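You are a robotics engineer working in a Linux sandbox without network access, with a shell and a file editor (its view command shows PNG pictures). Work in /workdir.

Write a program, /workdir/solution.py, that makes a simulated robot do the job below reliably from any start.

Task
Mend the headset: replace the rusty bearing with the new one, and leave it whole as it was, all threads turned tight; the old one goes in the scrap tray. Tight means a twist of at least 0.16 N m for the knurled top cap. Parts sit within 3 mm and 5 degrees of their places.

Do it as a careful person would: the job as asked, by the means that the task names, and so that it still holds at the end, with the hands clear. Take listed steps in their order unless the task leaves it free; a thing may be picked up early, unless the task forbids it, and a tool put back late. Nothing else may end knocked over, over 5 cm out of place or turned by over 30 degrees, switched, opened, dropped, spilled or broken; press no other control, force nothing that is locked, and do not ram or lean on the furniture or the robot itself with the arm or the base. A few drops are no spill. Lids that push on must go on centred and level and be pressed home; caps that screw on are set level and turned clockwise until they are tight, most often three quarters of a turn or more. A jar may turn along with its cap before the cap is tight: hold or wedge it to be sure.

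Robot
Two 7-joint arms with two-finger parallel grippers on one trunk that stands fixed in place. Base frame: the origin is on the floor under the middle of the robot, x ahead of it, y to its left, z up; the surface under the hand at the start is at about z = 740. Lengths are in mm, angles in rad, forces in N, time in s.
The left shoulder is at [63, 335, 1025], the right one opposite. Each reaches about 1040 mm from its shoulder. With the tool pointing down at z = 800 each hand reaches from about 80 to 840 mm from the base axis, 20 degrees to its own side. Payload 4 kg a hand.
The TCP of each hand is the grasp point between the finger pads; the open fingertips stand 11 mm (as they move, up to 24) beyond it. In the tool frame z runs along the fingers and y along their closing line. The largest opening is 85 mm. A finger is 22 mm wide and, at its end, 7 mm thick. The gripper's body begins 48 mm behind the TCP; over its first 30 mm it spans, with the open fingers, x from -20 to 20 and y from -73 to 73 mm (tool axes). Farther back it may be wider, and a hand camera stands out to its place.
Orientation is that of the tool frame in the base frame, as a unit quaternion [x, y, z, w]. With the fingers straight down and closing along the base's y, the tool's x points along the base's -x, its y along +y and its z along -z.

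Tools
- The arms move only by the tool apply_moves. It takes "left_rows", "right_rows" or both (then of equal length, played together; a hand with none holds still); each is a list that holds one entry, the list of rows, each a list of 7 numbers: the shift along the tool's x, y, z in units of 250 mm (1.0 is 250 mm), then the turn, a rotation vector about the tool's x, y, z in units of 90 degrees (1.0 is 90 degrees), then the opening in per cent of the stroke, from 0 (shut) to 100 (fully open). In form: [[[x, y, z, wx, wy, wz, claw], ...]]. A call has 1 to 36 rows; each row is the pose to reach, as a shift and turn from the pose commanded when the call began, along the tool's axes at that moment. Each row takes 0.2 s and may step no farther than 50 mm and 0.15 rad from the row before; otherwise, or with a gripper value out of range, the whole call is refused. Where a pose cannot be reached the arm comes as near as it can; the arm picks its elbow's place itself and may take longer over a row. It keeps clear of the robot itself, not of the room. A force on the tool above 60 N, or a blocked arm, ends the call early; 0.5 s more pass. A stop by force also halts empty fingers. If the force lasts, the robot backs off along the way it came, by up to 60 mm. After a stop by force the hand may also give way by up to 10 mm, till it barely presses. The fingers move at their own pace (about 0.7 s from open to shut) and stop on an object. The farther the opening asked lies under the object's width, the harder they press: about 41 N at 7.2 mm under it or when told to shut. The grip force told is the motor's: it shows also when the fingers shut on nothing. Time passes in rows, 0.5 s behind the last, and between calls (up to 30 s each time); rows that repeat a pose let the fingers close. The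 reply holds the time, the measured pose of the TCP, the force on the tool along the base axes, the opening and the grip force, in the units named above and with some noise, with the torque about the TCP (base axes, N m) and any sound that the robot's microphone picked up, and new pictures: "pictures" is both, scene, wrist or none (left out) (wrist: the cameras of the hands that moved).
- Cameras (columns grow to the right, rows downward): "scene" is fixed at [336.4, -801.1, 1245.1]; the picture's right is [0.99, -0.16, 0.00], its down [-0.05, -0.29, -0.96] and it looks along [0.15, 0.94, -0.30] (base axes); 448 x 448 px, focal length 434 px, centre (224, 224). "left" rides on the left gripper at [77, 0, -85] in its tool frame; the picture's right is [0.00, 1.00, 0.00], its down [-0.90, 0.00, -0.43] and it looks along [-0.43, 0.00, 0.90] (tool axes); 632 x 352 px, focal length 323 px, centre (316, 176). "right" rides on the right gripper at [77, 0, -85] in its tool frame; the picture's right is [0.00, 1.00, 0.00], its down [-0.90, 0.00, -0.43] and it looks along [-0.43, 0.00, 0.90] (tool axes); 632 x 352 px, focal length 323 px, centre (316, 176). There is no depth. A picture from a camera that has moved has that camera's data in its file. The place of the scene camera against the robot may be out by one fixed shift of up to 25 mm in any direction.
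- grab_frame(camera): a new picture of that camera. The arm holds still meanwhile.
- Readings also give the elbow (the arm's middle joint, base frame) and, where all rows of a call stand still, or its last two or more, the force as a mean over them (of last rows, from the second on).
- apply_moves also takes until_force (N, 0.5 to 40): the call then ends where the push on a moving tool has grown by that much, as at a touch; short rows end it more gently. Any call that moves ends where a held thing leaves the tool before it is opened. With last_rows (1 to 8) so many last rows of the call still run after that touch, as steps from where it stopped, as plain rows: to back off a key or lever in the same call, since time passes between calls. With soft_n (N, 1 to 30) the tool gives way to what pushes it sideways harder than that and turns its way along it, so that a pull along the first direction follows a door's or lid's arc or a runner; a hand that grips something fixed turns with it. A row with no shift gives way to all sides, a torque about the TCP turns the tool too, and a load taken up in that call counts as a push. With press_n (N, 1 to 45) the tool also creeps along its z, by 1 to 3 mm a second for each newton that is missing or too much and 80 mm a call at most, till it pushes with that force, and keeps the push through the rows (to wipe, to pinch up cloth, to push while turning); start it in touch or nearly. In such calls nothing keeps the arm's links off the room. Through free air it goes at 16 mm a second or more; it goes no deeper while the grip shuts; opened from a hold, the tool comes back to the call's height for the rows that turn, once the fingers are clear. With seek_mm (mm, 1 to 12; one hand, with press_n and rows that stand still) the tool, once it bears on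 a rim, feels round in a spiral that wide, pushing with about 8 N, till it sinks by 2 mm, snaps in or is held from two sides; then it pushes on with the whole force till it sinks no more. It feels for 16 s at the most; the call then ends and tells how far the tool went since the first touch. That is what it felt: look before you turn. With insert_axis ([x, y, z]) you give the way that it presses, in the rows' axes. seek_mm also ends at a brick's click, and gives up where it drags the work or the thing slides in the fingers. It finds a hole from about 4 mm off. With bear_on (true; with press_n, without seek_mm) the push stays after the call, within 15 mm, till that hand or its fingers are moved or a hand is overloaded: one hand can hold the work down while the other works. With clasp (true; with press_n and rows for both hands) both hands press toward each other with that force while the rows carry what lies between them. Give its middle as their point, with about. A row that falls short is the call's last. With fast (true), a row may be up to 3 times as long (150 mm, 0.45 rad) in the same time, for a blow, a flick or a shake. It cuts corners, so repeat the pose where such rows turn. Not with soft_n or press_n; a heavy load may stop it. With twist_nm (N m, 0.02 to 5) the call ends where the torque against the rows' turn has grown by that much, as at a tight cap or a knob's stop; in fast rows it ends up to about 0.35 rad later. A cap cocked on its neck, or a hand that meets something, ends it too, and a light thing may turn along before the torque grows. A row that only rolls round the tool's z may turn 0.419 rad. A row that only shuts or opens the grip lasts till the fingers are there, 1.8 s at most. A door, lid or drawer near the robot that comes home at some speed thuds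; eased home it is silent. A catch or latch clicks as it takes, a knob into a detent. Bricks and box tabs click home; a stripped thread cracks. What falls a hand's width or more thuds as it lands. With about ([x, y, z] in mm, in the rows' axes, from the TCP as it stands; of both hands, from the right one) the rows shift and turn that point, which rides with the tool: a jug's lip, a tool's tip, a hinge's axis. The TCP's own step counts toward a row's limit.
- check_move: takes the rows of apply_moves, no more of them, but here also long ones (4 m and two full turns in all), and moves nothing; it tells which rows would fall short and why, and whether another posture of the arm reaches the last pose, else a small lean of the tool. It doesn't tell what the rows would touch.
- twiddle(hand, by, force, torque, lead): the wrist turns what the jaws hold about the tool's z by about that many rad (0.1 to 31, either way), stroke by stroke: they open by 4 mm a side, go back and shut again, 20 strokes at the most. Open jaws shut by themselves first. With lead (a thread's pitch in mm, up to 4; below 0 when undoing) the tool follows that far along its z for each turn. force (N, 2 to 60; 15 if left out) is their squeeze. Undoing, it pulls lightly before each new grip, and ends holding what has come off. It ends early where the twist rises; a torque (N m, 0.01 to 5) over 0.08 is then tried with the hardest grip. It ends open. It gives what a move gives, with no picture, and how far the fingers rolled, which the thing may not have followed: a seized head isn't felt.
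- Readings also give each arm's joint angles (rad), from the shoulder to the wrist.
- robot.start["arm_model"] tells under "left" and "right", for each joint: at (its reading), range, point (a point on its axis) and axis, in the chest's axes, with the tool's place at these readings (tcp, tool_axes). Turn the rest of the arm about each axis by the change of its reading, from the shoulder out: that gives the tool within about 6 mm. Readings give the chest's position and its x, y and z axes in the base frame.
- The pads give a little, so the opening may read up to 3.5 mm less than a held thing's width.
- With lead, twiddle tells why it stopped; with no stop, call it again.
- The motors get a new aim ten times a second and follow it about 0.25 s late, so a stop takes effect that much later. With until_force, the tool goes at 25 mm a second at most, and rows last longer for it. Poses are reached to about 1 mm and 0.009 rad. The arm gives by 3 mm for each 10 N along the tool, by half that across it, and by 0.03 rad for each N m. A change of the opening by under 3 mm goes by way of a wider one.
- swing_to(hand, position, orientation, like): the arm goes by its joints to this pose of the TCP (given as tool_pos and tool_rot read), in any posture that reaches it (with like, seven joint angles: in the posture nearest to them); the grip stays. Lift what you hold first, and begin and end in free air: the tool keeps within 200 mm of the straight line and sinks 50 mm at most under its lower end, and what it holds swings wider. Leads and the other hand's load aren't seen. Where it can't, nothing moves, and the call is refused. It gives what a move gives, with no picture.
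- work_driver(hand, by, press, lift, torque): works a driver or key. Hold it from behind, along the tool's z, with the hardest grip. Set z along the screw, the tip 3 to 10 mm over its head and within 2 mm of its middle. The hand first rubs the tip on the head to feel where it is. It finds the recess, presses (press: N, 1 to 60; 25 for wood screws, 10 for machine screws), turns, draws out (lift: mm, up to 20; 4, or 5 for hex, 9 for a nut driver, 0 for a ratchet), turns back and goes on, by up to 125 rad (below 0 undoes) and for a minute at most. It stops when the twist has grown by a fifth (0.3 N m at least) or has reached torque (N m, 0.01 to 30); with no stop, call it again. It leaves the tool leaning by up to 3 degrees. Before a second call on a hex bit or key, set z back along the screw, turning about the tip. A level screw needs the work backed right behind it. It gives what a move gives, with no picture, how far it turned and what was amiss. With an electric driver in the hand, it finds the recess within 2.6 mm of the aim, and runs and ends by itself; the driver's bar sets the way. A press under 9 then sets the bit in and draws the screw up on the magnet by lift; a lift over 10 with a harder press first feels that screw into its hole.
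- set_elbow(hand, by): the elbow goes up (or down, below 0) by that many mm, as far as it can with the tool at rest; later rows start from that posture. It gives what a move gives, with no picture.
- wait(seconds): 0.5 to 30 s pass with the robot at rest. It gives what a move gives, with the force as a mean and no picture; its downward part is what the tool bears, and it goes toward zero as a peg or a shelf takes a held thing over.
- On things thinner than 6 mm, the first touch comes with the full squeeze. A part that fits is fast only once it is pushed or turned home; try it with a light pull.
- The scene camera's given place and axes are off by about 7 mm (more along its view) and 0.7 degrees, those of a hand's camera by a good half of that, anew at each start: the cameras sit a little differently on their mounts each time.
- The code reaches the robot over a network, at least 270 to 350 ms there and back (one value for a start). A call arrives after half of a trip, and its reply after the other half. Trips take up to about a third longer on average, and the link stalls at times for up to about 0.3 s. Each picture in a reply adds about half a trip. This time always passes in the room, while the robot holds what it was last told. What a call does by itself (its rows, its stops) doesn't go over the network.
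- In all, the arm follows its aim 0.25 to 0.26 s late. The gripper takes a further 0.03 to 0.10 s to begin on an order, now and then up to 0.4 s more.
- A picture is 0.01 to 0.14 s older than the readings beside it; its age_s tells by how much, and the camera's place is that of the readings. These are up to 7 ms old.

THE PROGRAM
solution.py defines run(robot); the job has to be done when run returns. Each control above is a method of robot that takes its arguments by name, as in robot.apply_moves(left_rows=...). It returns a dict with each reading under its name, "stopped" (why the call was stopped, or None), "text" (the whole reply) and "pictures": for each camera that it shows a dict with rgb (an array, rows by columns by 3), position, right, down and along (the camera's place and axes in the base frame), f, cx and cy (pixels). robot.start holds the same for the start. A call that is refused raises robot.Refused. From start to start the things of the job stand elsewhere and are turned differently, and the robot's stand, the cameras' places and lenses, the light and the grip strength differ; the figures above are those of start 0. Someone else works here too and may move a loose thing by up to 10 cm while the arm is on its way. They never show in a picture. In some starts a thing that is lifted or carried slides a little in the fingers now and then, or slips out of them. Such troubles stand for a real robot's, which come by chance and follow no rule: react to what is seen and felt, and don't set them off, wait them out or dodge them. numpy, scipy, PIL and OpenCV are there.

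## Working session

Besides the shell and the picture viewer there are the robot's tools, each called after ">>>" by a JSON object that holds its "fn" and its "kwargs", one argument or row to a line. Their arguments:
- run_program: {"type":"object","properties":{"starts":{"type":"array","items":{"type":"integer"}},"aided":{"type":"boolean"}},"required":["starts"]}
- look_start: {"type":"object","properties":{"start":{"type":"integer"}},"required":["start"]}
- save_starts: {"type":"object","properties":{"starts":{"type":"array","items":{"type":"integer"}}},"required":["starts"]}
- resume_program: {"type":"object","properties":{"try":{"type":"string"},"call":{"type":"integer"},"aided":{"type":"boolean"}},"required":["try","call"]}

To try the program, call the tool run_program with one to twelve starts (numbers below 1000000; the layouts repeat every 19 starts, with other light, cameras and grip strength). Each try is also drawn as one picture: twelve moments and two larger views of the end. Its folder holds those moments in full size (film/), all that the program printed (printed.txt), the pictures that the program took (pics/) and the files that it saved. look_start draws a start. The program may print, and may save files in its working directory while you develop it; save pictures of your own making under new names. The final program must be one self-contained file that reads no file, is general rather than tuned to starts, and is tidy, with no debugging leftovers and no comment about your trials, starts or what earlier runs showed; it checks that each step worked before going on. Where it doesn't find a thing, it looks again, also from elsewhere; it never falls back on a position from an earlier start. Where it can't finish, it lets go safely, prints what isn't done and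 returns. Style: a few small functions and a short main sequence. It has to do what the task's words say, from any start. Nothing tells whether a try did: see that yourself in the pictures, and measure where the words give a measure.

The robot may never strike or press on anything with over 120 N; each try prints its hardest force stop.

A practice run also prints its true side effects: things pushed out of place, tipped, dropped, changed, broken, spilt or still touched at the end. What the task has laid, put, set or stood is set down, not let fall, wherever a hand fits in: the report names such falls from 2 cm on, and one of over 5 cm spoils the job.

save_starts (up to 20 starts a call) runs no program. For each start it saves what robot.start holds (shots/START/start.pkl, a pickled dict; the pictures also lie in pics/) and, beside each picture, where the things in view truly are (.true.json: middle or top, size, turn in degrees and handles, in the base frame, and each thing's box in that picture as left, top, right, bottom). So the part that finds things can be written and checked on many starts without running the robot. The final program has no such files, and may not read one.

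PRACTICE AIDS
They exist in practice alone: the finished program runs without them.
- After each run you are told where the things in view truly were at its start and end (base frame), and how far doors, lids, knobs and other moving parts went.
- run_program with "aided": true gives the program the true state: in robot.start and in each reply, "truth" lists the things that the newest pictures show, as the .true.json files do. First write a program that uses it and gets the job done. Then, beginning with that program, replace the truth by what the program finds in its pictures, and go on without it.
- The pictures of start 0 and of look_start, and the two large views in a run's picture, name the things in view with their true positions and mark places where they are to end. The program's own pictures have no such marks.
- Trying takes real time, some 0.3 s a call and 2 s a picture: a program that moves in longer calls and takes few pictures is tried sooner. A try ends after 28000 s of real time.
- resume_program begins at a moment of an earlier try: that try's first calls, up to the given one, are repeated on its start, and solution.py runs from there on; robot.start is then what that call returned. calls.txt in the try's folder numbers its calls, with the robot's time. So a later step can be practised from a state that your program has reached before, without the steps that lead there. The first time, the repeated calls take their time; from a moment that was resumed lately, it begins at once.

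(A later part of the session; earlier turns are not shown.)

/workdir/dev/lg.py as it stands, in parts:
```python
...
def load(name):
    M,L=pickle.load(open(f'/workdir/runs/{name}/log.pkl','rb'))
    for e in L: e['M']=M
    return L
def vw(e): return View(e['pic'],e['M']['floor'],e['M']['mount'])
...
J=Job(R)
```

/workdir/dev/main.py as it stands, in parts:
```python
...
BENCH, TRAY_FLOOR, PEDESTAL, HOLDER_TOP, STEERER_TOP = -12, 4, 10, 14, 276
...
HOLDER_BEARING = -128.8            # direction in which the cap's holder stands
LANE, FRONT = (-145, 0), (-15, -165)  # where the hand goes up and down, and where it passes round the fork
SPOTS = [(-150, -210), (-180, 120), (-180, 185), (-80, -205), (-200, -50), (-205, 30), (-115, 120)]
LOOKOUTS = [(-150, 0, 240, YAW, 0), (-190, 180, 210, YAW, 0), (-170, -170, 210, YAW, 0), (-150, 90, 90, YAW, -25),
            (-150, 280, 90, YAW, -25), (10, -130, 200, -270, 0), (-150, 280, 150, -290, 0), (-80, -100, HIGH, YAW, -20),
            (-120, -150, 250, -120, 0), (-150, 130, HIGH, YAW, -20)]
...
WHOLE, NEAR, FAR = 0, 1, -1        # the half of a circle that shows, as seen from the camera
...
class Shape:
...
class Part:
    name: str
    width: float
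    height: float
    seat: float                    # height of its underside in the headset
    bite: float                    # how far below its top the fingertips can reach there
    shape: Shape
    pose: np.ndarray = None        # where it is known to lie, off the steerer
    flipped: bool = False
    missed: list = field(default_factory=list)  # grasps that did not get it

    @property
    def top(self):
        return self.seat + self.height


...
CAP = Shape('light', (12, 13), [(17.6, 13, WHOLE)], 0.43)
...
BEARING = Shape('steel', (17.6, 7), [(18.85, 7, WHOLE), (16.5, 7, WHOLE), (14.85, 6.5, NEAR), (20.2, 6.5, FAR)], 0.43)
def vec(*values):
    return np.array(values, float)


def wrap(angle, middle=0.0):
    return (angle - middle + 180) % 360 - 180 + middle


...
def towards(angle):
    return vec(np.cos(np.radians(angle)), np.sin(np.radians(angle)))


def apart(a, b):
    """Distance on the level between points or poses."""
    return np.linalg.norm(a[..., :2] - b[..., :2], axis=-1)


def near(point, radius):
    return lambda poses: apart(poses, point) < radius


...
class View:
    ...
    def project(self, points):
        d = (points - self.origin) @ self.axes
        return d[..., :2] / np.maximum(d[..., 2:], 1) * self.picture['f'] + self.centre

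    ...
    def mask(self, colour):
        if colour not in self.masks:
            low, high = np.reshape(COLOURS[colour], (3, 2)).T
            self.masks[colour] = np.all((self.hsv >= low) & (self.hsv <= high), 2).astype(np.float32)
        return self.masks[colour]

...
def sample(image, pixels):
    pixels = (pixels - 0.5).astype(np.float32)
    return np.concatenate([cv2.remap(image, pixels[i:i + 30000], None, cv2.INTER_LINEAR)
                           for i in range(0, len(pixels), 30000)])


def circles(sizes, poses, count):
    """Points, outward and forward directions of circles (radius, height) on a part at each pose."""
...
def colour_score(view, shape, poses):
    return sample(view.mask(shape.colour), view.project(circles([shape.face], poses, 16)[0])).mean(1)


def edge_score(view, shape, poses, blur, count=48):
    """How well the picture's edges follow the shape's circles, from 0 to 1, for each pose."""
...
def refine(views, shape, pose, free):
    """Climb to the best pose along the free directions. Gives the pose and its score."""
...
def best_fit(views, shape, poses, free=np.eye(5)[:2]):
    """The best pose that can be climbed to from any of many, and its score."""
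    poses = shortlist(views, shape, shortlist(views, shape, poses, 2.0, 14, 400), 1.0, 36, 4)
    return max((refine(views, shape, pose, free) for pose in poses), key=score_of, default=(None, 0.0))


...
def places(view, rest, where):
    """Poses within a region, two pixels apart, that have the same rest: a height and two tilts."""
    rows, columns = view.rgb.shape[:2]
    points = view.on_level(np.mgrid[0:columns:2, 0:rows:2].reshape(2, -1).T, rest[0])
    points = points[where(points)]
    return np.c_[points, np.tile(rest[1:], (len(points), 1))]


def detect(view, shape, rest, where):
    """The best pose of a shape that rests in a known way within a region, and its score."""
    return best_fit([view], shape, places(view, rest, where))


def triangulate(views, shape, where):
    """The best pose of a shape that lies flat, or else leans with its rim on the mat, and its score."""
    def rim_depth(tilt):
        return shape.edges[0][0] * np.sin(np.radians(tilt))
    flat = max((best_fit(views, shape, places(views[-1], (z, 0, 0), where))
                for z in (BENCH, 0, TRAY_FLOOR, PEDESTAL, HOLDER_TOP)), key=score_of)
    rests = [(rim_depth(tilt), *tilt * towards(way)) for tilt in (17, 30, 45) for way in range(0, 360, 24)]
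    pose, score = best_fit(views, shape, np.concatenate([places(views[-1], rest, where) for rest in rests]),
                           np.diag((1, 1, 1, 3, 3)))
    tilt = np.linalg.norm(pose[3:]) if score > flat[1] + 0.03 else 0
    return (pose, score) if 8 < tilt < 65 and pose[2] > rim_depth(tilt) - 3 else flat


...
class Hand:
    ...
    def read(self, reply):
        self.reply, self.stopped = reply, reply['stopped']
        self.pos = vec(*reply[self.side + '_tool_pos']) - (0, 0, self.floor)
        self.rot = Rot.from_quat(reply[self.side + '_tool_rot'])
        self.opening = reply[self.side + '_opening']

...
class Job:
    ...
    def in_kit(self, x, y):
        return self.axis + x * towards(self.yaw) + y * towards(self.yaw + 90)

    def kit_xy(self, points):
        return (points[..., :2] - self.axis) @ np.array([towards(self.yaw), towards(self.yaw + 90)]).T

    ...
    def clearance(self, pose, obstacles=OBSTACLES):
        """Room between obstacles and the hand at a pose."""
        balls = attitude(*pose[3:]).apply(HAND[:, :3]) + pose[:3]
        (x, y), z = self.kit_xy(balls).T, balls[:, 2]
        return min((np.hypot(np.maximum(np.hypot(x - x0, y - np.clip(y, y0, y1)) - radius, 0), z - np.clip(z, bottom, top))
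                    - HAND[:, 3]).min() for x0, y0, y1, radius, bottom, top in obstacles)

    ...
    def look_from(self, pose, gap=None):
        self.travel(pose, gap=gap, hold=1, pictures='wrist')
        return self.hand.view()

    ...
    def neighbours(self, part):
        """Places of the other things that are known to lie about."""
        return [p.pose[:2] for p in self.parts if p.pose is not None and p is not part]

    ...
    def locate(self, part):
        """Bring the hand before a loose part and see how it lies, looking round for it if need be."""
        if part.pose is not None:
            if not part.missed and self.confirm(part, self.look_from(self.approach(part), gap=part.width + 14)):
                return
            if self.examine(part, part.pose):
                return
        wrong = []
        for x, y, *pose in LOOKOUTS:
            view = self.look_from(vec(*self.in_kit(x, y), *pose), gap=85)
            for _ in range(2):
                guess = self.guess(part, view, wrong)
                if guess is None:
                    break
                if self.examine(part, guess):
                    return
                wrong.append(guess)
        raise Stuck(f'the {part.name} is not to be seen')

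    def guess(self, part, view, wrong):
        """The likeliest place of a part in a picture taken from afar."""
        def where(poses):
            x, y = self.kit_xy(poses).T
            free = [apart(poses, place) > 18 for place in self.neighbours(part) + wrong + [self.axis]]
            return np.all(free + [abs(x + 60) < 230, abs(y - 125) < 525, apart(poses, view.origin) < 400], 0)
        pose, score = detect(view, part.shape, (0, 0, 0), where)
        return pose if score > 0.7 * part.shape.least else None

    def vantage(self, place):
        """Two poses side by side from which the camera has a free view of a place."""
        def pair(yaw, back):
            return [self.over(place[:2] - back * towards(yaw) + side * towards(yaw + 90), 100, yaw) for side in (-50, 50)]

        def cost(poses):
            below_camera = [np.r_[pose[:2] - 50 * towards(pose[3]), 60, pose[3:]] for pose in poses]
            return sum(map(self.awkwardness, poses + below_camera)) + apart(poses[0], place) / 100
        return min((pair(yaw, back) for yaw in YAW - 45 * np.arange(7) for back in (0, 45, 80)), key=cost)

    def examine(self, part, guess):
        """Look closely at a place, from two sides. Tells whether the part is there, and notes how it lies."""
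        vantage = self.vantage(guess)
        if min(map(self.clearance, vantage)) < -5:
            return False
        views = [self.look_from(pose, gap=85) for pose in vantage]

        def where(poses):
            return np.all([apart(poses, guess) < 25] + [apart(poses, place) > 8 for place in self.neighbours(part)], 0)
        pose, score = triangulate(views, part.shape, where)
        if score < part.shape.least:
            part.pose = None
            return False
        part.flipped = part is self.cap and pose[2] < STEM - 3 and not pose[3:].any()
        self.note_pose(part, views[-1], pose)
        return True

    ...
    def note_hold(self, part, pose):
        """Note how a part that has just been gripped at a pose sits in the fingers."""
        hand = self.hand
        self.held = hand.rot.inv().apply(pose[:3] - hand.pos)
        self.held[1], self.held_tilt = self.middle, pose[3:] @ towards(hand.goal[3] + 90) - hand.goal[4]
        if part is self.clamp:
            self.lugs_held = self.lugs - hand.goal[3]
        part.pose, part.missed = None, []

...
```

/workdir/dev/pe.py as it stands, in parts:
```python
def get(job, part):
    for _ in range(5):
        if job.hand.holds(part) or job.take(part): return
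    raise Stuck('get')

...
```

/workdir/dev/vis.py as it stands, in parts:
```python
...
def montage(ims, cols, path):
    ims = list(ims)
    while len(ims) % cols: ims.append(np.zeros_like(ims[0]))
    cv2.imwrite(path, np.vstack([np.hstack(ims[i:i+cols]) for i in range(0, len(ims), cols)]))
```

```bash
cd /workdir; cat dev/lg.py; echo -----; cat dev/wrap.py; echo -----; cat dev/pe.py; echo ----; cat dev/build.sh; ls runs; cat dev/u1.py
```

```text
import sys,pickle,time; sys.path.insert(0,'/workdir/dev')
from main import *
def find(e,name):
    for t in (e['truth'] if isinstance(e,dict) else e) or []:
        if name in t['name'] and 'centre' in t: return t
import vis
np.set_printoptions(precision=1,suppress=True,linewidth=190)
def load(name):
    M,L=pickle.load(open(f'/workdir/runs/{name}/log.pkl','rb'))
    for e in L: e['M']=M
    return L
def vw(e): return View(e['pic'],e['M']['floor'],e['M']['mount'])
class R: start=pickle.load(open('/workdir/shots/0/start.pkl','rb'))
J=Job(R)
-----


# ================= practice logging =================
import pickle as _pk, traceback as _tb
_LOG = []
_F = open('trace.txt', 'w')
_DEPTH = [0]
def _fmt(v):
    if isinstance(v, Part): return v.name
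    if isinstance(v, np.ndarray): return str(np.round(v, 1).tolist())
    if isinstance(v, (float, np.floating)): return f'{v:.2f}'
    if isinstance(v, (list, tuple)): return '(' + ','.join(_fmt(x) for x in v[:6]) + ')'
    if isinstance(v, (View, Shape)) or callable(v): return getattr(v, '__name__', getattr(v, 'colour', 'view'))
    return str(v)
def _say(*a):
    print(' ' * _DEPTH[0] + ' '.join(str(x) for x in a), file=_F, flush=True)
class _Spy:
    def __init__(s, robot): s._r = robot; s.start = robot.start; s.Refused = robot.Refused; s.t = 0; s.n = 0
    def __getattr__(s, name):
        f = getattr(s._r, name)
        def call(**k):
            r = f(**k); s.n += 1
            s.t = r.get('t', s.t); s.last = r
            if 'right_tool_pos' in r:
                ex = [l for l in r['text'].split('\n') if l and not l.startswith(('left', 'chest', 'right', 't:', 'stopped', 'stops so', 'picture', 'truth'))]
                opts = {a: b for a, b in k.items() if not a.endswith('rows') and a not in ('pictures', 'insert_axis')}
                sd = 'left' if 'left_rows' in k else 'right'
                _, ac, al = Rot.from_quat(r[sd + '_tool_rot']).as_matrix().T; yw = heading(ac) - 90
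                rv = vec(wrap(yw, -160), heading((-al[2], -al[:2] @ towards(yw))))
                _say(f"#{s.n} t{s.t}", 'L' if sd == 'left' else '', name[:5] if name != 'apply_moves' else '', ' '.join(f'{a[:7]}={b}' for a, b in opts.items()), _fmt(np.array(r[sd + '_tool_pos']) - (0, 0, 752)), _fmt(rv), 'F', round(float(np.linalg.norm(r[sd + '_ft_force'])), 1), ('Tz %s' % r[sd + '_ft_torque'][2]) if abs(r[sd + '_ft_torque'][2]) > .08 else '', 'op', r[sd + '_opening'], (r['stopped'] or '').replace('the force on the tool changed by as much as was asked', 'TOUCH').split('; the commanded')[0].replace('stopped in ', '').replace('(right hand)', '')[:90], str(ex)[:200] if ex else '', f'PIC{len(_LOG)}' if r.get('pictures') else '')
            for cam, p in (r.get('pictures') or {}).items():
                _LOG.append(dict(n=s.n, t=s.t, pic=p, pos=r.get('right_tool_pos'), rot=r.get('right_tool_rot'), opening=r.get('right_opening'), truth=r.get('truth'), ctx=list(_CTX)))
            return r
        return call
_CTX = []
_KEY = {'top cap': 'top cap', 'clamp': 'clamp', 'orange spacer': 'orange', 'gold spacer': 'gold', 'dust cover': 'dust', 'compression ring': 'compression', 'rusty bearing': 'rusty', 'new bearing': 'new bearing'}
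def _true(r, part):
    for t in r.get('truth') or []:
        if _KEY[part.name] in t['name'] and 'centre' in t: return f"{t['centre'][:2]} z{t['foot_top_z'][0] - 752:.0f}..{t['foot_top_z'][1] - 752:.0f} yaw {t['yaw']} tilt {t['tilt']}"
def _trace(owner, name):
    f = getattr(owner, name) if owner else globals()[name]
    def g(*a, **k):
        args = a[1:] if owner else a
        label = name + '(' + ','.join(_fmt(x) for x in args)[:90] + ')'
        if owner:
            _CTX.append(label)
            if name not in ('follow_kit', 'confirm', 'check_hold', 'guess'): _say('>', label)
        _DEPTH[0] += 1
        try: r = f(*a, **k)
        finally:
            _DEPTH[0] -= 1
            if owner: _CTX.pop()
        if r is not None and not (name == 'follow_kit' and not r) and not (name == 'detect' and _CTX and _CTX[-1].startswith(('examine', 'follow'))): _say('<', name if owner else label, '=', _fmt(r))
        if name in ('examine', 'confirm'): _say('  pose', _fmt(a[1].pose), 'flipped', a[1].flipped, 'TRUE', _true(a[0].robot.last, a[1]))
        if name == 'check_hold': _say('  held', _fmt(a[0].held), 'tilt', _fmt(a[0].held_tilt))
        if name in ('turn_over', 'examine'): _BRIEF.append(f'{name}({a[1].name})={r}')
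        if owner and name in ('take_off', 'pick_up', 'park', 'scrap', 'put_on', 'enter') and not r: _BRIEF.append(f'{name}({a[1].name})@{a[0].robot.t:.0f}')
        if owner and name in ('calibrate', 'sight_cap'): _say('mount', _fmt(a[0].hand.mount), 'floor', a[0].hand.floor, 'axis', _fmt(a[0].axis), 'yaw', _fmt(a[0].yaw), 'lugs', _fmt(getattr(a[0], 'lugs', None))); _META.update(mount=a[0].hand.mount, floor=a[0].hand.floor, axis=a[0].axis)
        return r
    g.__name__ = name
    setattr(owner, name, g) if owner else globals().__setitem__(name, g)
_BRIEF = []; _META = {}
for _n, _v in list(vars(Job).items()):
    if callable(_v) and _n not in ('__init__', 'in_kit', 'kit_xy', 'over', 'clearance', 'awkwardness', 'detour', 'route', 'approach', 'grasp_for', 'vantage', 'travel', 'look_from', 'carrying', 'solve_mount', 'note_hold', 'set_axis', 'neighbours', 'note_pose', 'rests', 'free_spot', 'clear_steerer', 'lift_off', 'close_on', 'held_at', 'holds_above', 'take', 'stow_helper', 'spot_holder', 'spot_cap'): _trace(Job, _n)
for _n in ('triangulate',): _trace(None, _n)
_run = run
def run(robot):
    spy = _Spy(robot)
    try: _run(spy)
    except Exception: print(_tb.format_exc()[-900:])
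    finally:
        print('t', spy.t, 'retries:', ' '.join(_BRIEF))
        _pk.dump((_META, _LOG), open('log.pkl', 'wb'))
-----


def get(job, part):
    for _ in range(5):
        if job.hand.holds(part) or job.take(part): return
    raise Stuck('get')

def misplace(job, part, x, y, z, lean=0, yaw=YAW, home=None):
    get(job, part); hand = job.hand
    job.travel(np.r_[job.in_kit(x, y), 90, yaw, 0]); hand.move(np.r_[hand.goal[:4], lean])
    hand.shift(np.r_[job.in_kit(x, y), z] - job.held_at(), step=8, until_force=4)
    hand.grip(part.width + 30); hand.move(backed(hand.goal, 50), hold=5); hand.move(np.r_[hand.goal[:2], 100, hand.goal[3], 0])
    part.pose = home
    _say('DROPPED'); _BRIEF.append('DROP')

def run(robot):
    job = Job(robot); job.survey(); new, cap, clamp = job.new, job.cap, job.clamp
    def attempt(*a):
        try: job.bring(*a)
        except Stuck as e: print('STUCK', e)
    attempt(cap, job.park); home = cap.pose.copy()
    attempt(clamp, job.park); chome = clamp.pose.copy()
    misplace(job, clamp, -190, -40, 2, 0, -200, chome); attempt(clamp, job.put_on)
    for x, y, z, lean, yaw in [(-120, -40, 11, 0, -20), (-150, -50, 14, 15, -20), (-60, -190, 14, 15, -120), (-150, 0, 14, -15, -20)]:
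        misplace(job, cap, x, y, z, lean, yaw, home); attempt(cap, job.park)
    misplace(job, cap, -150, 20, 14, 15, -250, home); attempt(cap, job.put_on)
    misplace(job, new, -246, 0, 3, 0, -20, new.pose.copy()); attempt(new, job.park)
    job.withdraw()
----
cat /workdir/dev/main.py $1 /workdir/dev/wrap.py > /workdir/solution.py; python3 -m py_compile /workdir/solution.py
002_start8
003_start8
004_start8
005_start8
006_start8
007_start8
008_start0
008_start1
008_start2
008_start8
009_start0
009_start3
009_start4
009_start5
009_start6
009_start8
010_start0
010_start3
010_start5
011_start0
011_start3
011_start5
012_start4
012_start6
012_start7
013_start4
013_start6
013_start7
014_start4
015_start1
015_start7
016_start4
017_start4
018_start10
018_start15
018_start5
019_start10
019_start15
020_start4
020_start6
021_start0
021_start3
021_start5
022_start3
023_start1
024_start0
024_start5
025_start22
025_start29
025_start34
026_start2
from lg import *
def crop(e,name,half=55,zoom=3,at=None):
    v=vw(e); t=find(e,name) if at is None else None
    c=vec(*t['centre'])-(0,0,752) if at is None else vec(*at)
    px=v.project(c).astype(int)
    d=np.linalg.norm(v.origin-c); half=int(323*42/d)
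    im=cv2.copyMakeBorder(e['pic']['rgb'][...,::-1],300,300,300,300,0)
    im=cv2.resize(im[px[1]-half+300:px[1]+half+300,px[0]-half+300:px[0]+half+300],(300,300),interpolation=cv2.INTER_CUBIC)
    return im
if __name__=='__main__':
    A=load('020_start4');B=load('020_start6')
    import re
    def idx(L,ctx): return [i for i,e in enumerate(L) if any(ctx in c for c in e['ctx'])]
    print(idx(B,'examine(top cap'),idx(B,'examine(clamp'),idx(B,'examine(new'))
    ims=[crop(A[i],'new bearing') for i in (12,18,21,28)]+[crop(B[i],'new bearing') for i in (12,18)]
    k=idx(B,'examine(top cap'); ims+=[crop(B[i],'top cap') for i in k[:2]]
    k=idx(B,'examine(clamp'); ims+=[crop(B[i],'clamp') for i in k[:2]]
    ims+=[crop(A[i],'new bearing') for i in (24,29)]
    vis.montage(ims,4,'view/a.png')
```

```bash
cd /workdir; grep -n "PIC3[6-9]\|PIC4[0-9]\|PIC5[0-3]\|TRUE\|< guess\|triangul\|DROPPED" runs/026_start2/trace.txt | cut -c1-190 | sed -n 1,70p
```

```text
26:  < guess = [364.9, -223.8, 0.0, 0.0, 0.0]
30:   < triangulate((view,view),steel,where) = ([365.2, -219.9, 10.0, 0.0, 0.0],0.64)
32:    pose [365.2, -219.9, 10.0, 0.0, 0.0] flipped False TRUE [366.0, -220.0] z10..17 yaw -90.0 tilt 0
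71:     pose [444.9, -219.9, 14.0, 0.0, 0.0] flipped False TRUE [446.0, -220.0] z3..26 yaw -92.0 tilt 0
96:     pose [398.6, -301.4, 0.0, 0.0, 0.0] flipped False TRUE [400.0, -294.0] z0..22 yaw -91.0 tilt 0
103:    pose [398.6, -301.5, 0.0, 0.0, 0.0] flipped False TRUE [400.0, -294.0] z0..22 yaw -91.0 tilt 0
117:DROPPED
123:     pose [398.6, -301.4, 0.0, 0.0, 0.0] flipped False TRUE [368.0, -132.0] z0..22 yaw 160.0 tilt 0
127:    < triangulate((view,view),teal,where) = (None,0.00)
129:     pose None flipped False TRUE [368.0, -132.0] z0..22 yaw 160.0 tilt 0
131:   < guess = [362.3, -131.2, 0.0, 0.0, 0.0]
135:    < triangulate((view,view),teal,where) = ([362.2, -130.6, 0.0, 0.0, 0.0],0.59)
137:     pose [362.2, -130.6, 0.0, 0.0, 0.0] flipped False TRUE [368.0, -132.0] z0..22 yaw 160.0 tilt 0
167:    pose [444.7, -219.6, 14.0, 0.0, 0.0] flipped False TRUE [446.0, -220.0] z3..26 yaw -92.0 tilt 0
183:DROPPED
189:     pose [444.9, -219.9, 14.0, 0.0, 0.0] flipped False TRUE [430.0, -130.0] z0..23 yaw -93.0 tilt 0
193:    < triangulate((view,view),light,where) = (None,0.00)
195:     pose None flipped False TRUE [430.0, -130.0] z0..23 yaw -93.0 tilt 0
197:   < guess = [432.2, -132.9, 0.0, 0.0, 0.0]
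201:    < triangulate((view,view),light,where) = ([428.9, -130.5, 10.0, 0.0, 0.0],0.70)
203:     pose [428.9, -130.5, 10.0, 0.0, 0.0] flipped False TRUE [430.0, -130.0] z0..23 yaw -93.0 tilt 0
216:   #120 t438.3    [444.8, -218.9, 81.6] [-20.0, -0.2] F 0.5  op 47.6   PIC36
218:     pose [444.9, -218.8, 14.0, 0.0, 0.0] flipped False TRUE [446.0, -219.0] z3..26 yaw -93.0 tilt 0
223:  #121 t440.4    [444.8, -218.0, 83.3] [-20.0, -0.0] F 0.6  op 50.1   PIC37
225:    pose [445.0, -218.7, 14.0, 0.0, 0.0] flipped False TRUE [446.0, -219.0] z3..26 yaw -93.0 tilt 0
238:DROPPED
242:   #133 t461.5    [444.6, -219.4, 83.8] [-20.0, 0.2] F 0.4  op 50.2   PIC38
244:     pose [444.9, -219.9, 14.0, 0.0, 0.0] flipped False TRUE [405.0, -139.0] z-13..34 yaw -100.0 tilt 35
246:    #134 t463.4    [427.9, -264.7, 100.8] [-20.0, 0.1] F 1.0  op 85.2   PIC39
247:    #135 t465.3    [464.1, -172.4, 101.5] [-20.0, -0.2] F 1.2  op 85.2   PIC40
248:    < triangulate((view,view),light,where) = (None,0.00)
250:     pose None flipped False TRUE [405.0, -139.0] z-13..34 yaw -100.0 tilt 35
251:   #136 t468.6    [400.5, -90.7, 236.1] [-19.9, -0.1] F 1.1  op 85.2   PIC41
252:   #137 t471.3    [359.4, 93.6, 207.0] [-20.0, -0.1] F 0.8  op 85.2   PIC42
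253:   < guess = [410.8, -143.5, 0.0, 0.0, 0.0]
255:    #138 t474.6    [394.9, -190.7, 100.8] [-20.0, 0.0] F 1.0  op 85.2   PIC43
256:    #139 t476.6    [428.6, -94.5, 99.8] [-20.0, 0.0] F 0.7  op 85.2   PIC44
257:    < triangulate((view,view),light,where) = ([406.1, -138.6, 1.9, 9.7, 3.0],0.27)
259:     pose None flipped False TRUE [405.0, -139.0] z-13..34 yaw -100.0 tilt 35
260:   #140 t482.2    [377.5, -260.8, 208.2] [-20.0, -0.1] F 1.7  op 85.2   PIC45
261:   #141 t485.5    [398.9, 0.0, 89.9] [-20.2, -25.0] F 0.6  op 85.2   PIC46
262:   #142 t488.1    [401.1, 191.6, 90.0] [-20.2, -25.1] F 0.8  op 85.2   PIC47
263:   < guess = [695.4, 336.1, 0.0, 0.0, 0.0]
266:     pose None flipped False TRUE [405.0, -139.0] z-13..34 yaw -100.0 tilt 35
268:   #144 t500.7    [561.9, -217.9, 198.8] [-269.8, 0.2] F 0.7  op 85.2   PIC48
269:   < guess = [548.4, -64.7, 0.0, 0.0, 0.0]
272:     pose None flipped False TRUE [405.0, -139.0] z-13..34 yaw -100.0 tilt 35
273:   #145 t506.6    [399.5, 190.3, 147.0] [-290.0, -0.0] F 0.9  op 85.2   PIC49
275:   #147 t518.7    [470.5, -190.8, 321.9] [-20.1, -20.1] F 0.8  op 85.2   PIC50
276:   < guess = [625.3, -466.0, 0.0, 0.0, 0.0]
278:    #148 t524.5    [607.9, -512.3, 102.0] [-20.0, 0.1] F 0.6  op 85.2   PIC51
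279:    #149 t526.5    [640.8, -420.3, 97.5] [-20.0, 0.1] F 1.0  op 85.2   PIC52
280:    < triangulate((view,view),light,where) = ([620.9, -470.1, 14.6, -38.0, 13.1],0.49)
282:     pose [620.9, -470.1, 14.6, -38.0, 13.1] flipped False TRUE [405.0, -139.0] z-13..34 yaw -100.0 tilt 35
291:    #154 t542.8    [603.8, -516.8, 98.9] [-20.1, -0.2] F 1.2  op 85.2   PIC53
293:    < triangulate((view,view),light,where) = ([619.8, -468.4, 14.9, -35.4, 13.7],0.49)
295:     pose [619.8, -468.4, 14.9, -35.4, 13.7] flipped False TRUE [405.0, -139.0] z-13..34 yaw -100.0 tilt 35
308:    < triangulate((view,view),light,where) = ([619.9, -469.2, 13.9, -36.1, 13.3],0.50)
310:     pose [619.9, -469.2, 13.9, -36.1, 13.3] flipped False TRUE [405.0, -139.0] z-13..34 yaw -100.0 tilt 35
321:    < triangulate((view,view),light,where) = ([619.0, -468.8, 14.4, -35.8, 13.5],0.50)
323:     pose [619.0, -468.8, 14.4, -35.8, 13.5] flipped False TRUE [405.0, -139.0] z-13..34 yaw -100.0 tilt 35
334:    < triangulate((view,view),light,where) = ([620.4, -470.0, 14.6, -36.7, 12.9],0.50)
336:     pose [620.4, -470.0, 14.6, -36.7, 12.9] flipped False TRUE [405.0, -139.0] z-13..34 yaw -100.0 tilt 35
349:    < triangulate((view,view),light,where) = ([619.6, -468.4, 14.2, -35.4, 13.1],0.50)
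351:     pose [619.6, -468.4, 14.2, -35.4, 13.1] flipped False TRUE [405.0, -139.0] z-13..34 yaw -100.0 tilt 35
364:    < triangulate((view,view),light,where) = ([619.5, -468.4, 14.8, -36.0, 13.7],0.51)
366:     pose [619.5, -468.4, 14.8, -36.0, 13.7] flipped False TRUE [405.0, -139.0] z-13..34 yaw -100.0 tilt 35
377:    < triangulate((view,view),light,where) = ([621.1, -467.2, 14.3, -35.2, 12.9],0.50)
379:     pose [621.1, -467.2, 14.3, -35.2, 12.9] flipped False TRUE [405.0, -139.0] z-13..34 yaw -100.0 tilt 35
390:    < triangulate((view,view),light,where) = ([621.4, -468.9, 14.3, -35.8, 13.7],0.49)
```

```bash
cd /workdir; cat > dev/a.py <<'E'
from lg import *
L=load('026_start2')
ims=[]
for i in range(38,54):
    e=L[i]; im=e['pic']['rgb'][...,::-1].copy()
    v=vw(e); px=v.project(vec(405,-139,10)).astype(int); cv2.circle(im,tuple(map(int,px)),45,(0,255,0),1)
    cv2.putText(im,str(i),(5,20),0,0.7,(0,255,255),2)
    ims.append(cv2.resize(im,None,fx=0.75,fy=0.75,interpolation=cv2.INTER_AREA))
vis.montage(ims,4,'view/a.png')
E
python3 dev/a.py
```

```text
(no output)
```

View /workdir/view/a.png

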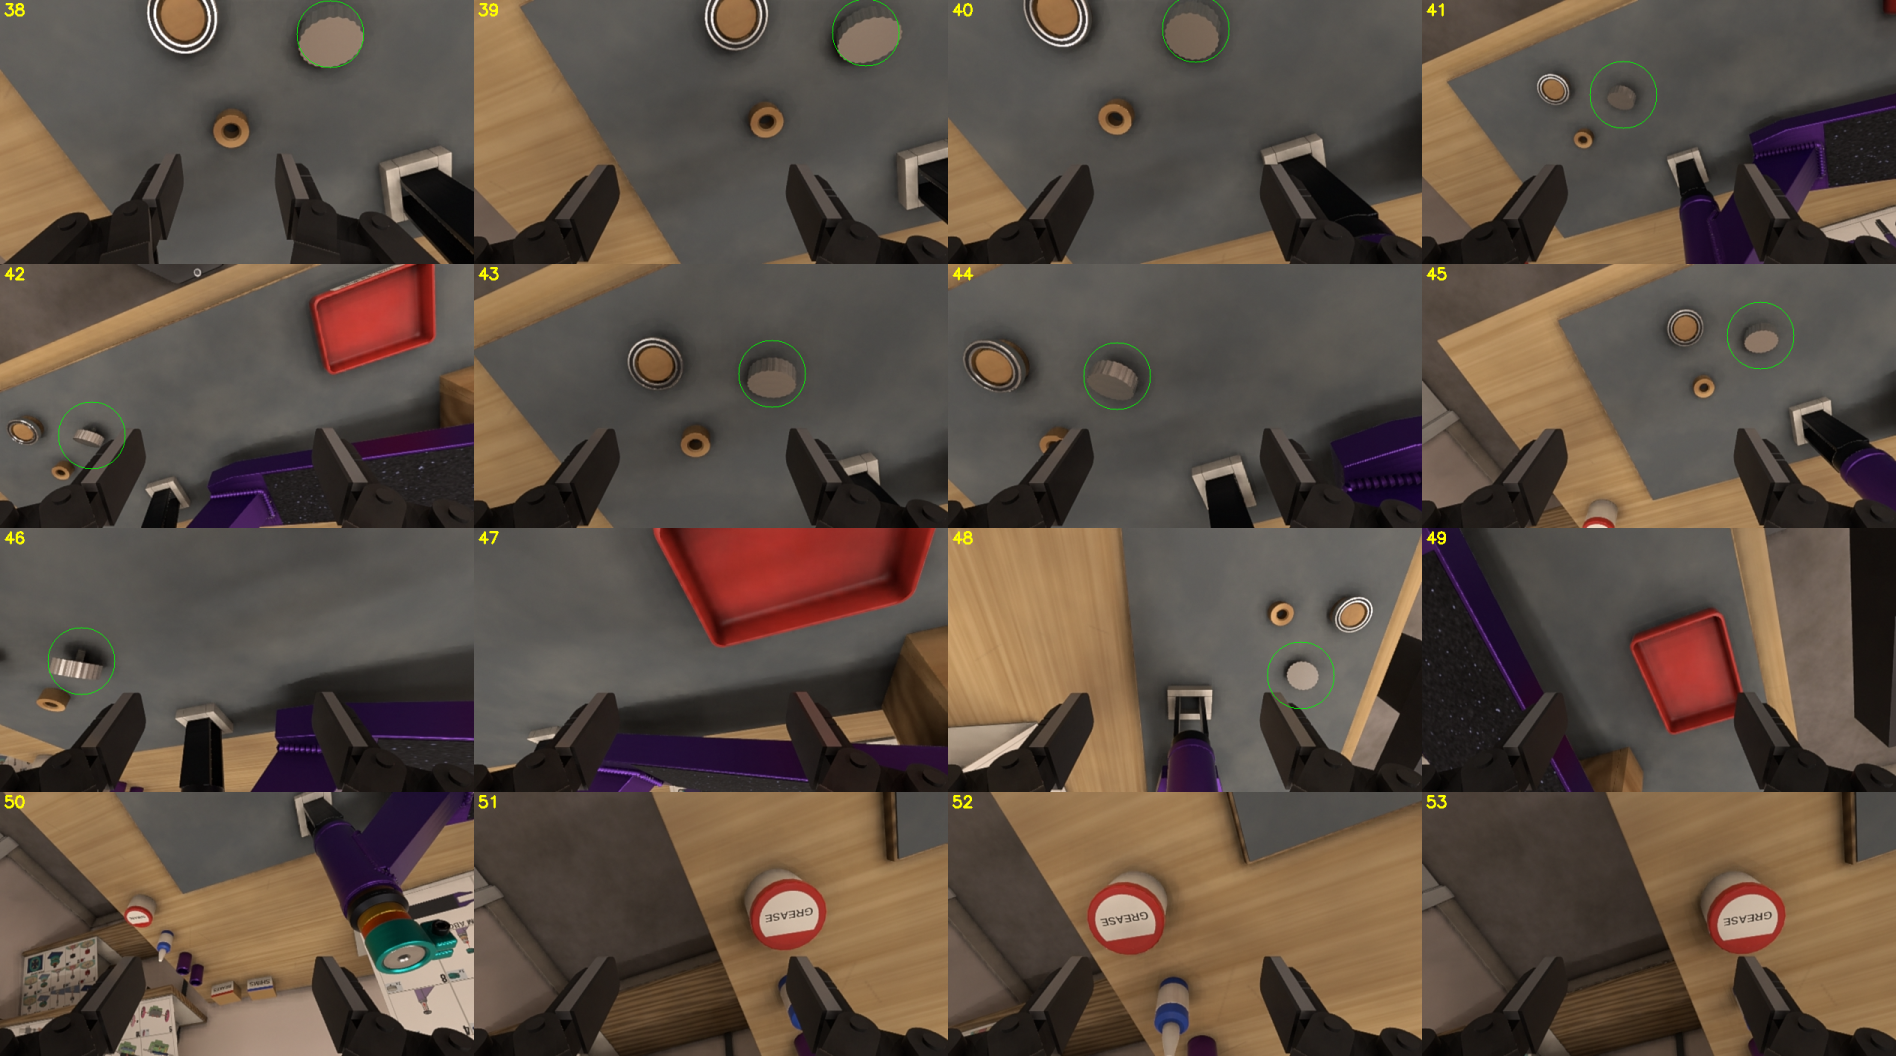

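```bash
cd /workdir; cat > dev/a.py <<'E'
from lg import *
import main
np.set_printoptions(precision=2)
L=load('026_start2')
V={i:vw(L[i]) for i in range(38,60)}
rests=[(17.6*np.sin(np.radians(t)),*t*towards(w)) for t in (35,) for w in range(0,360,15)]
vs=[V[i] for i in (38,39,40,45,48,43)]
P=np.concatenate([places(vs[-1],r,near(vec(405,-139),25)) for r in rests])
pose,s=best_fit(vs,CAP,P,np.diag((1,1,1,3,3))); print(pose,s)
for i in (38,39,40,41,42,43,44,45,46,48):
    v=V[i]
    hs=sample(v.hsv,v.project(circles([CAP.face],pose[None],16)[0]))[0]
    p2,s2=refine([v],CAP,pose,np.eye(5)[:2])
    C2=Shape('steel',(12,13),[(17.6,13,WHOLE),(17.6,0,NEAR)])
    print(i,'edge',edge_score(v,CAP,p2[None],1.0).round(2),'with side',edge_score(v,C2,p2[None],1.0).round(2),'col',colour_score(v,CAP,p2[None]),'hsv',np.median(hs,0))
ims=[]
for i in (38,39,40,41,42,43,44,45,46,48):
    v=V[i]; im=L[i]['pic']['rgb'][...,::-1].copy(); c=v.project(pose[:3]); half=int(323*40/np.linalg.norm(v.origin-pose[:3]))
    k=360/(2*half)
    M=np.array([[k,0,180-k*c[0]],[0,k,180-k*c[1]]]); im=cv2.warpAffine(im,M,(360,360),flags=cv2.INTER_CUBIC)
    for p in v.project(circles([(17.6,13),(17.6,0)],pose[None],36)[0])[0]:
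        q=(p-0.5-c)*k+180; cv2.circle(im,(int(q[0]),int(q[1])),1,(0,255,0),-1)
    ims.append(im)
vis.montage(ims,5,'view/a.png')
E
python3 dev/a.py
```

```text
[ 403.23 -139.17    9.78   21.56   26.62] 0.6214372332650345
38 edge [0.62] with side [0.49] col [1.] hsv [24.23  0.21  1.61]
39 edge [0.62] with side [0.48] col [1.] hsv [23.7   0.2   1.64]
40 edge [0.55] with side [0.44] col [1.] hsv [25.82  0.21  1.39]
41 edge [0.36] with side [0.37] col [0.18] hsv [25.53  0.17  1.14]
42 edge [0.52] with side [0.59] col [0.01] hsv [30.27  0.13  0.88]
43 edge [0.54] with side [0.49] col [1.] hsv [25.77  0.22  1.35]
44 edge [0.36] with side [0.39] col [0.] hsv [28.1   0.15  1.07]
45 edge [0.68] with side [0.5] col [1.] hsv [25.23  0.21  1.5 ]
46 edge [0.26] with side [0.4] col [0.98] hsv [19.21  0.11  1.97]
48 edge [0.72] with side [0.73] col [1.] hsv [23.51  0.13  1.67]
```

View /workdir/view/a.png

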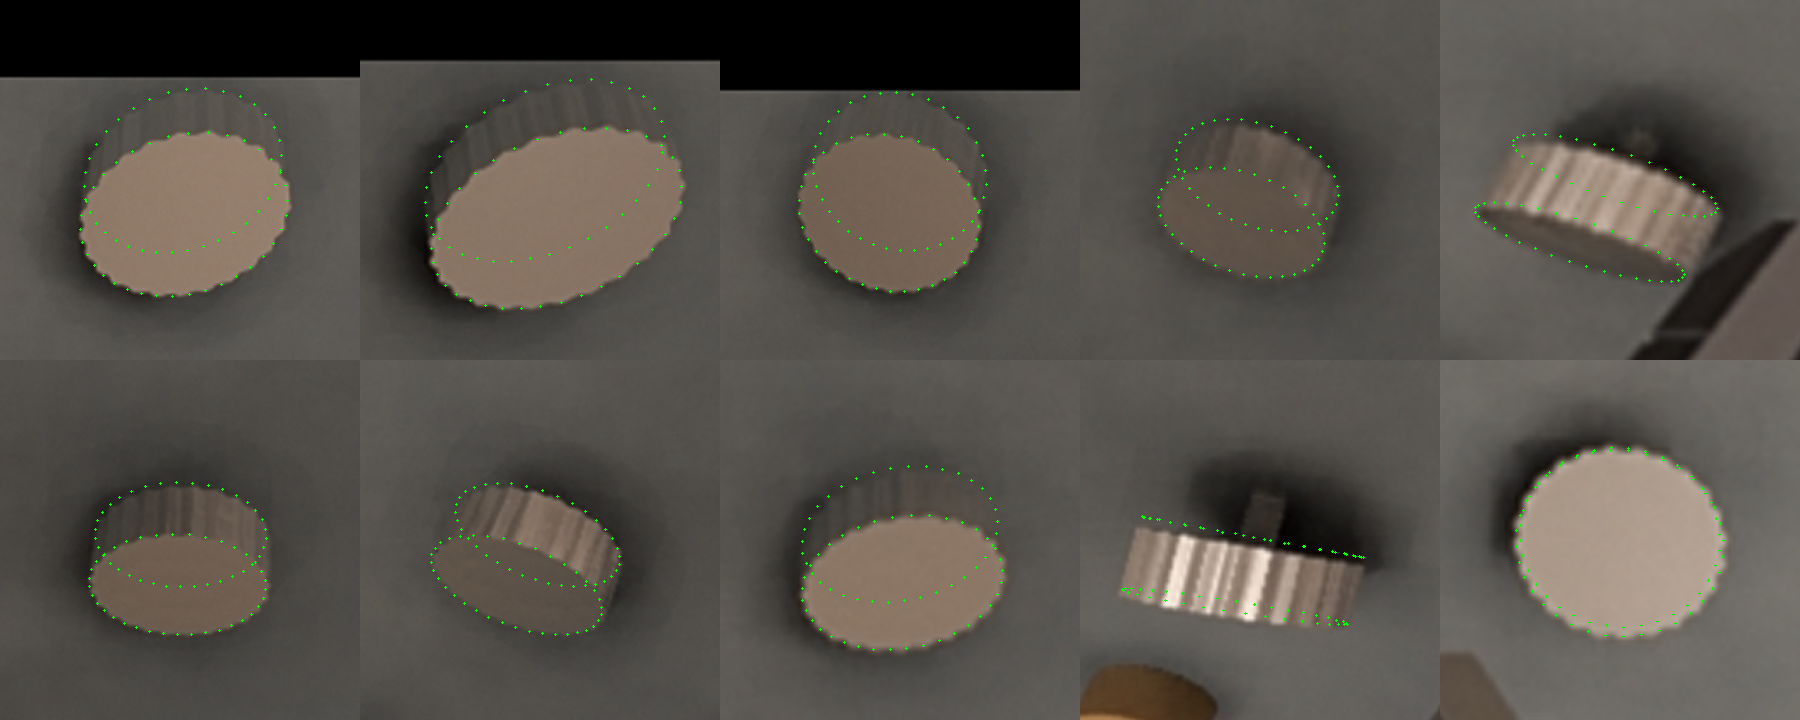

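```bash
cd /workdir; cp dev/main.py dev/v3b.py; python3 - <<'E'
p='dev/main.py'; s=open(p).read()
def rep(a,b):
    global s
    assert s.count(a)==1,(s.count(a),a)
    s=s.replace(a,b)
rep('''    missed: list = field(default_factory=list)  # grasps that did not get it
''','''    missed: list = field(default_factory=list)  # grasps that did not get it
    sought: list = field(default_factory=list)  # places and yaws of close looks that did not show it
''')
rep('''def triangulate(views, shape, where):
    """The best pose of a shape that lies flat, or else leans with its rim on the mat, and its score."""
    def rim_depth(tilt):
        return shape.edges[0][0] * np.sin(np.radians(tilt))
    flat = max((best_fit(views, shape, places(views[-1], (z, 0, 0), where))
                for z in (BENCH, 0, TRAY_FLOOR, PEDESTAL, HOLDER_TOP)), key=score_of)
    rests = [(rim_depth(tilt), *tilt * towards(way)) for tilt in (17, 30, 45) for way in range(0, 360, 24)]
    pose, score = best_fit(views, shape, np.concatenate([places(views[-1], rest, where) for rest in rests]),
                           np.diag((1, 1, 1, 3, 3)))
    tilt = np.linalg.norm(pose[3:]) if score > flat[1] + 0.03 else 0
    return (pose, score) if 8 < tilt < 65 and pose[2] > rim_depth(tilt) - 3 else flat
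''','''def rim_depth(shape, tilt):
    return shape.edges[0][0] * np.sin(np.radians(tilt))


def leaning(view, shape, tilts, where):
    """Poses within a region in which a shape leans with its rim on the mat."""
    return np.concatenate([places(view, (rim_depth(shape, tilt), *tilt * towards(way)), where)
                           for tilt in tilts for way in range(0, 360, 24)])


def triangulate(views, shape, where):
    """The best pose of a shape that lies flat, or else leans, and its score."""
    flat = max((best_fit(views, shape, places(views[-1], (z, 0, 0), where))
                for z in (BENCH, 0, TRAY_FLOOR, PEDESTAL, HOLDER_TOP)), key=score_of)
    pose, score = best_fit(views, shape, leaning(views[-1], shape, (17, 30, 45), where), np.diag((1, 1, 1, 3, 3)))
    tilt = np.linalg.norm(pose[3:]) if score > flat[1] + 0.03 else 0
    return (pose, score) if 8 < tilt < 65 and pose[2] > rim_depth(shape, tilt) - 3 else flat
''')
rep('''        wrong = []
        for x, y, *pose in LOOKOUTS:
            view = self.look_from(vec(*self.in_kit(x, y), *pose), gap=85)
''','''        for x, y, *pose in LOOKOUTS:
            view, wrong = self.look_from(vec(*self.in_kit(x, y), *pose), gap=85), []
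''')
rep('''        def where(poses):
            x, y = self.kit_xy(poses).T
            free = [apart(poses, place) > 18 for place in self.neighbours(part) + wrong + [self.axis]]
            return np.all(free + [abs(x + 60) < 230, abs(y - 125) < 525, apart(poses, view.origin) < 400], 0)
        pose, score = detect(view, part.shape, (0, 0, 0), where)
        return pose if score > 0.7 * part.shape.least else None

    def vantage(self, place):
        """Two poses side by side from which the camera has a free view of a place."""
''','''        def where(poses):
            inside = np.all((self.kit_xy(poses) > GROUND[0]) & (self.kit_xy(poses) < GROUND[1]), 1)
            free = [apart(poses, place) > 18 for place in self.neighbours(part) + wrong + [self.axis]]
            return np.all(free + [inside, apart(poses, view.origin) < 400], 0)
        pose, score = detect(view, part.shape, (0, 0, 0), where)
        if score < part.shape.least:
            tilted = best_fit([view], part.shape, leaning(view, part.shape, [33], where))
            pose, score = tilted if tilted[1] > part.shape.least else (pose, score)
        return pose if score > 0.7 * part.shape.least else None

    def vantage(self, part, place):
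        """Two poses side by side from which the camera has a free view of a place, from a new side if it can."""
''')
rep('''            return sum(map(self.awkwardness, poses + below_camera)) + apart(poses[0], place) / 100
''','''            stale = sum(apart(place, old) < 30 and abs(wrap(poses[0][3] - old[2])) < 70 for old in part.sought)
            return sum(map(self.awkwardness, poses + below_camera)) + apart(poses[0], place) / 100 + 15 * stale
''')
rep('''        vantage = self.vantage(guess)
''','''        vantage = self.vantage(part, guess)
''')
rep('''            part.pose = None
            return False
        part.flipped''','''            part.pose = None
            part.sought.append(np.r_[guess[:2], vantage[0][3]])
            return False
        part.flipped''')
rep("part.pose, part.missed = None, []","part.pose, part.missed, part.sought = None, [], []")
rep('''LANE, FRONT =''','''GROUND = (-290, -325), (95, 640)   # corners of the mat with its margin, where a lost part is sought
LANE, FRONT =''')
open(p,'w').write(s)
E
cat > dev/a.py <<'E'
from lg import *
L=load('026_start2')
M=L[0]['M']; J.axis=M['axis']; J.yaw=0; J.hand.floor=M['floor']; J.new.pose=vec(365,-220,10,0,0); J.holder=vec(445,-220)
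for i in range(41,51):
    t=time.time(); v=vw(L[i]); w=[]
    for _ in range(2):
        g=J.guess(J.cap,v,w)
        if g is None: break
        w.append(g)
    print(i,w,round(time.time()-t,1))
p=vec(403,-139,0,0,0)
for k in range(4):
    v=J.vantage(J.cap,p); print(v,[round(J.clearance(q)) for q in v]); J.cap.sought.append(np.r_[p[:2],v[0][3]])
E
python3 dev/a.py; python3 - <<'E'
import json,glob
for s in (0,1,5,8,10,15):
    try: T=json.load(open(f'/workdir/shots/{s}/pics/000_scene.true.json'))
    except Exception as e: print(s,e); continue
    T=T if isinstance(T,list) else T.get('things',T)
    print(s,[(t['name'][:12],t.get('centre',[0,0])[:2]) for t in T if 'grease' in t['name'] or 'pot' in t['name'] or 'top cap' in t['name']])
E
```

```text
41 [array([511.7, -99.1,   9.6,  -3.4,  32.8])] 8.6
42 [array([512.2, -91.9,   9.6,  -3.4,  32.8]), array([ 395.7, -131.8,    9.6,   10.2,   31.4])] 9.0
43 [array([ 403.8, -138.6,    9.6,   22.1,   24.5])] 10.2
44 [array([510.5, -87. ,   9.6,  -3.4,  32.8])] 10.4
45 [array([ 403.7, -139.1,    9.6,   22.1,   24.5]), array([512.3, -91.4,   9.6,  -3.4,  32.8])] 7.7
46 [array([499.7, -85.2,   9.6,  -3.4,  32.8])] 9.1
47 [array([499. , -64.6,   9.6,  -3.4,  32.8]), array([501.3, -81. ,   9.6,  -3.4,  32.8])] 9.3
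48 [array([ 407.7, -142.5,    0. ,    0. ,    0. ]), array([548.4, -64.7,   0. ,   0. ,   0. ])] 3.7
49 [] 5.4
50 [] 1.4
[array([ 385.9, -186. ,  100. ,  -20. ,    0. ]), array([420.1, -92. , 100. , -20. ,   0. ])] [110, 47]
[array([ 467.3, -158.7,  100. , -245. ,    0. ]), array([ 376.7, -200.9,  100. , -245. ,    0. ])] [16, 112]
[array([ 385.9, -186. ,  100. ,  -20. ,    0. ]), array([420.1, -92. , 100. , -20. ,   0. ])] [110, 47]
[array([ 467.3, -158.7,  100. , -245. ,    0. ]), array([ 376.7, -200.9,  100. , -245. ,    0. ])] [16, 112]
0 [('knurled top ', [601.0, -90.0])]
1 [('knurled top ', [551.0, -139.0])]
5 [('knurled top ', [651.0, -139.0])]
8 [('knurled top ', [501.0, -40.0])]
10 [('knurled top ', [501.0, 10.0])]
15 [('knurled top ', [551.0, -189.0])]
```

```bash
cd /workdir; cat > dev/a.py <<'E'
from lg import *
L=load('026_start2')
V={i:vw(L[i]) for i in range(38,60)}
for i in (41,42,44,45,46,47):
    w=near(vec(511,-90),40)
    print(i,best_fit([V[i]],CAP,leaning(V[i],CAP,[33],w)))
for pr in ((43,44),(39,40),(40,44),(43,39)):
    for sh in (CAP,BEARING):
        print(pr,triangulate([V[i] for i in pr],sh,near(vec(511,-90),25)))
for pr in ((45,48),(39,40),(43,44),(48,43),(48,44)):
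    print(pr,triangulate([V[i] for i in pr],CAP,near(vec(404,-139),25)))
E
python3 dev/a.py
```

```text
41 (array([511.7, -99.1,   9.6,  -3.4,  32.8]), np.float64(0.45006522636718177))
42 (array([512.2, -91.9,   9.6,  -3.4,  32.8]), np.float64(0.5381061697041303))
44 (array([510.5, -87. ,   9.6,  -3.4,  32.8]), np.float64(0.48592055393937866))
45 (array([512.3, -91.4,   9.6,  -3.4,  32.8]), np.float64(0.453054275018813))
46 (array([499.7, -85.2,   9.6,  -3.4,  32.8]), np.float64(0.6166928099089614))
47 (array([499. , -64.6,   9.6,  -3.4,  32.8]), np.float64(0.46677835739996487))
(43, 44) (array([526.6, -84.8,   0. ,   0. ,   0. ]), np.float64(0.19699010417422186))
(43, 44) (array([537.1, -92.8,  14. ,   0. ,   0. ]), np.float64(0.27654719270206385))
(39, 40) (array([ 500.2, -102.7,   13.8,   -1.5,   46.3]), np.float64(0.3940363804258389))
(39, 40) (array([538.6, -85.1,   0. ,   0. ,   0. ]), np.float64(0.17768355448479858))
(40, 44) (array([499.5, -94.3,  15.4,   0.2,  47.2]), np.float64(0.5521754036649058))
(40, 44) (array([537.9, -95.9,  14. ,   0. ,   0. ]), np.float64(0.2939467621827343))
(43, 39) (array([527.3, -87.7, -12. ,   0. ,   0. ]), np.float64(0.14793915094297067))
(43, 39) (array([531.9, -80.3, -12. ,   0. ,   0. ]), np.float64(0.18005287227161143))
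(45, 48) (array([ 403.5, -139. ,    9.8,   23. ,   25.8]), np.float64(0.7033090630359256))
(39, 40) (array([ 403.3, -139.2,    9.4,   21. ,   26.4]), np.float64(0.5878232214400854))
(43, 44) (array([ 406.1, -138.6,    1.9,    9.7,    3. ]), np.float64(0.2669473206190916))
(48, 43) (array([ 403.3, -139. ,    9.9,   22.5,   26.8]), np.float64(0.6288874040377759))
(48, 44) (array([ 407.8, -142.4,    0. ,    0. ,    0. ]), np.float64(0.3129659638965905))
```

```bash
cd /workdir; python3 - <<'E'
p='dev/main.py'; s=open(p).read()
def rep(a,b):
    global s
    assert s.count(a)==1,(s.count(a),a)
    s=s.replace(a,b)
rep('''    return sample(view.mask(shape.colour), view.project(circles([shape.face], poses, 16)[0])).mean(1)
''','''    """How much of the shape's face has its colour, for each pose; none of it if the face is seen edge-on."""
    points, out, forward = circles([shape.face], poses, 16)
    sight = view.origin - points[:, 0]
    shows = np.sum(np.cross(out[:, 0], forward[:, 0]) * sight, 1) > 0.38 * np.linalg.norm(sight, axis=1)
    return sample(view.mask(shape.colour), view.project(points)).mean(1) * shows
''')
open(p,'w').write(s)
E
python3 dev/a.py
```

```text
41 (array([511.7, -99.1,   9.6,  -3.4,  32.8]), np.float64(0.45006522636718177))
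42 (array([509.8, -93.2,   9.6, -16.5,  28.6]), np.float64(0.42558942781966613))
44 (array([ 513.7, -103.1,    9.6,  -26.7,   19.4]), np.float64(0.2065002889181378))
45 (array([ 509.8, -100.5,    9.6,   10.2,   31.4]), np.float64(0.4449731802528194))
46 (array([525. , -93.8,   9.6, -32.3,   6.9]), np.float64(0.211885503452553))
47 (array([498.9, -66.3,   9.6, -26.7,  19.4]), np.float64(0.3948887436223175))
(43, 44) (array([508. , -89.5,   8.1,   6.9,  17.7]), np.float64(0.30626592143196624))
(43, 44) (array([537.1, -92.8,  14. ,   0. ,   0. ]), np.float64(0.27654719270206385))
(39, 40) (array([510.5, -96.5,   8.5,   9.1,  31.3]), np.float64(0.2299918385362438))
(39, 40) (array([538.6, -85.1,   0. ,   0. ,   0. ]), np.float64(0.17768355448479858))
(40, 44) (array([511.2, -92.1,   6.5,  -2.2,  23.1]), np.float64(0.31003612267420666))
(40, 44) (array([537.9, -95.9,  14. ,   0. ,   0. ]), np.float64(0.2939467621827343))
(43, 39) (array([527.3, -87.7, -12. ,   0. ,   0. ]), np.float64(0.14793915094297067))
(43, 39) (array([ 522.4, -102.4,    4.2,   -5.7,   12.8]), np.float64(0.22699660661756307))
(45, 48) (array([ 403.5, -139. ,    9.8,   23. ,   25.8]), np.float64(0.7033090630359256))
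(39, 40) (array([ 403.3, -139.2,    9.4,   21. ,   26.4]), np.float64(0.5878232214400854))
(43, 44) (array([ 406.1, -138.6,    1.9,    9.7,    3. ]), np.float64(0.2669473206190916))
(48, 43) (array([ 403.3, -139. ,    9.9,   22.5,   26.8]), np.float64(0.6288874040377759))
(48, 44) (array([ 407.8, -142.4,    0. ,    0. ,    0. ]), np.float64(0.3129659638965905))
```

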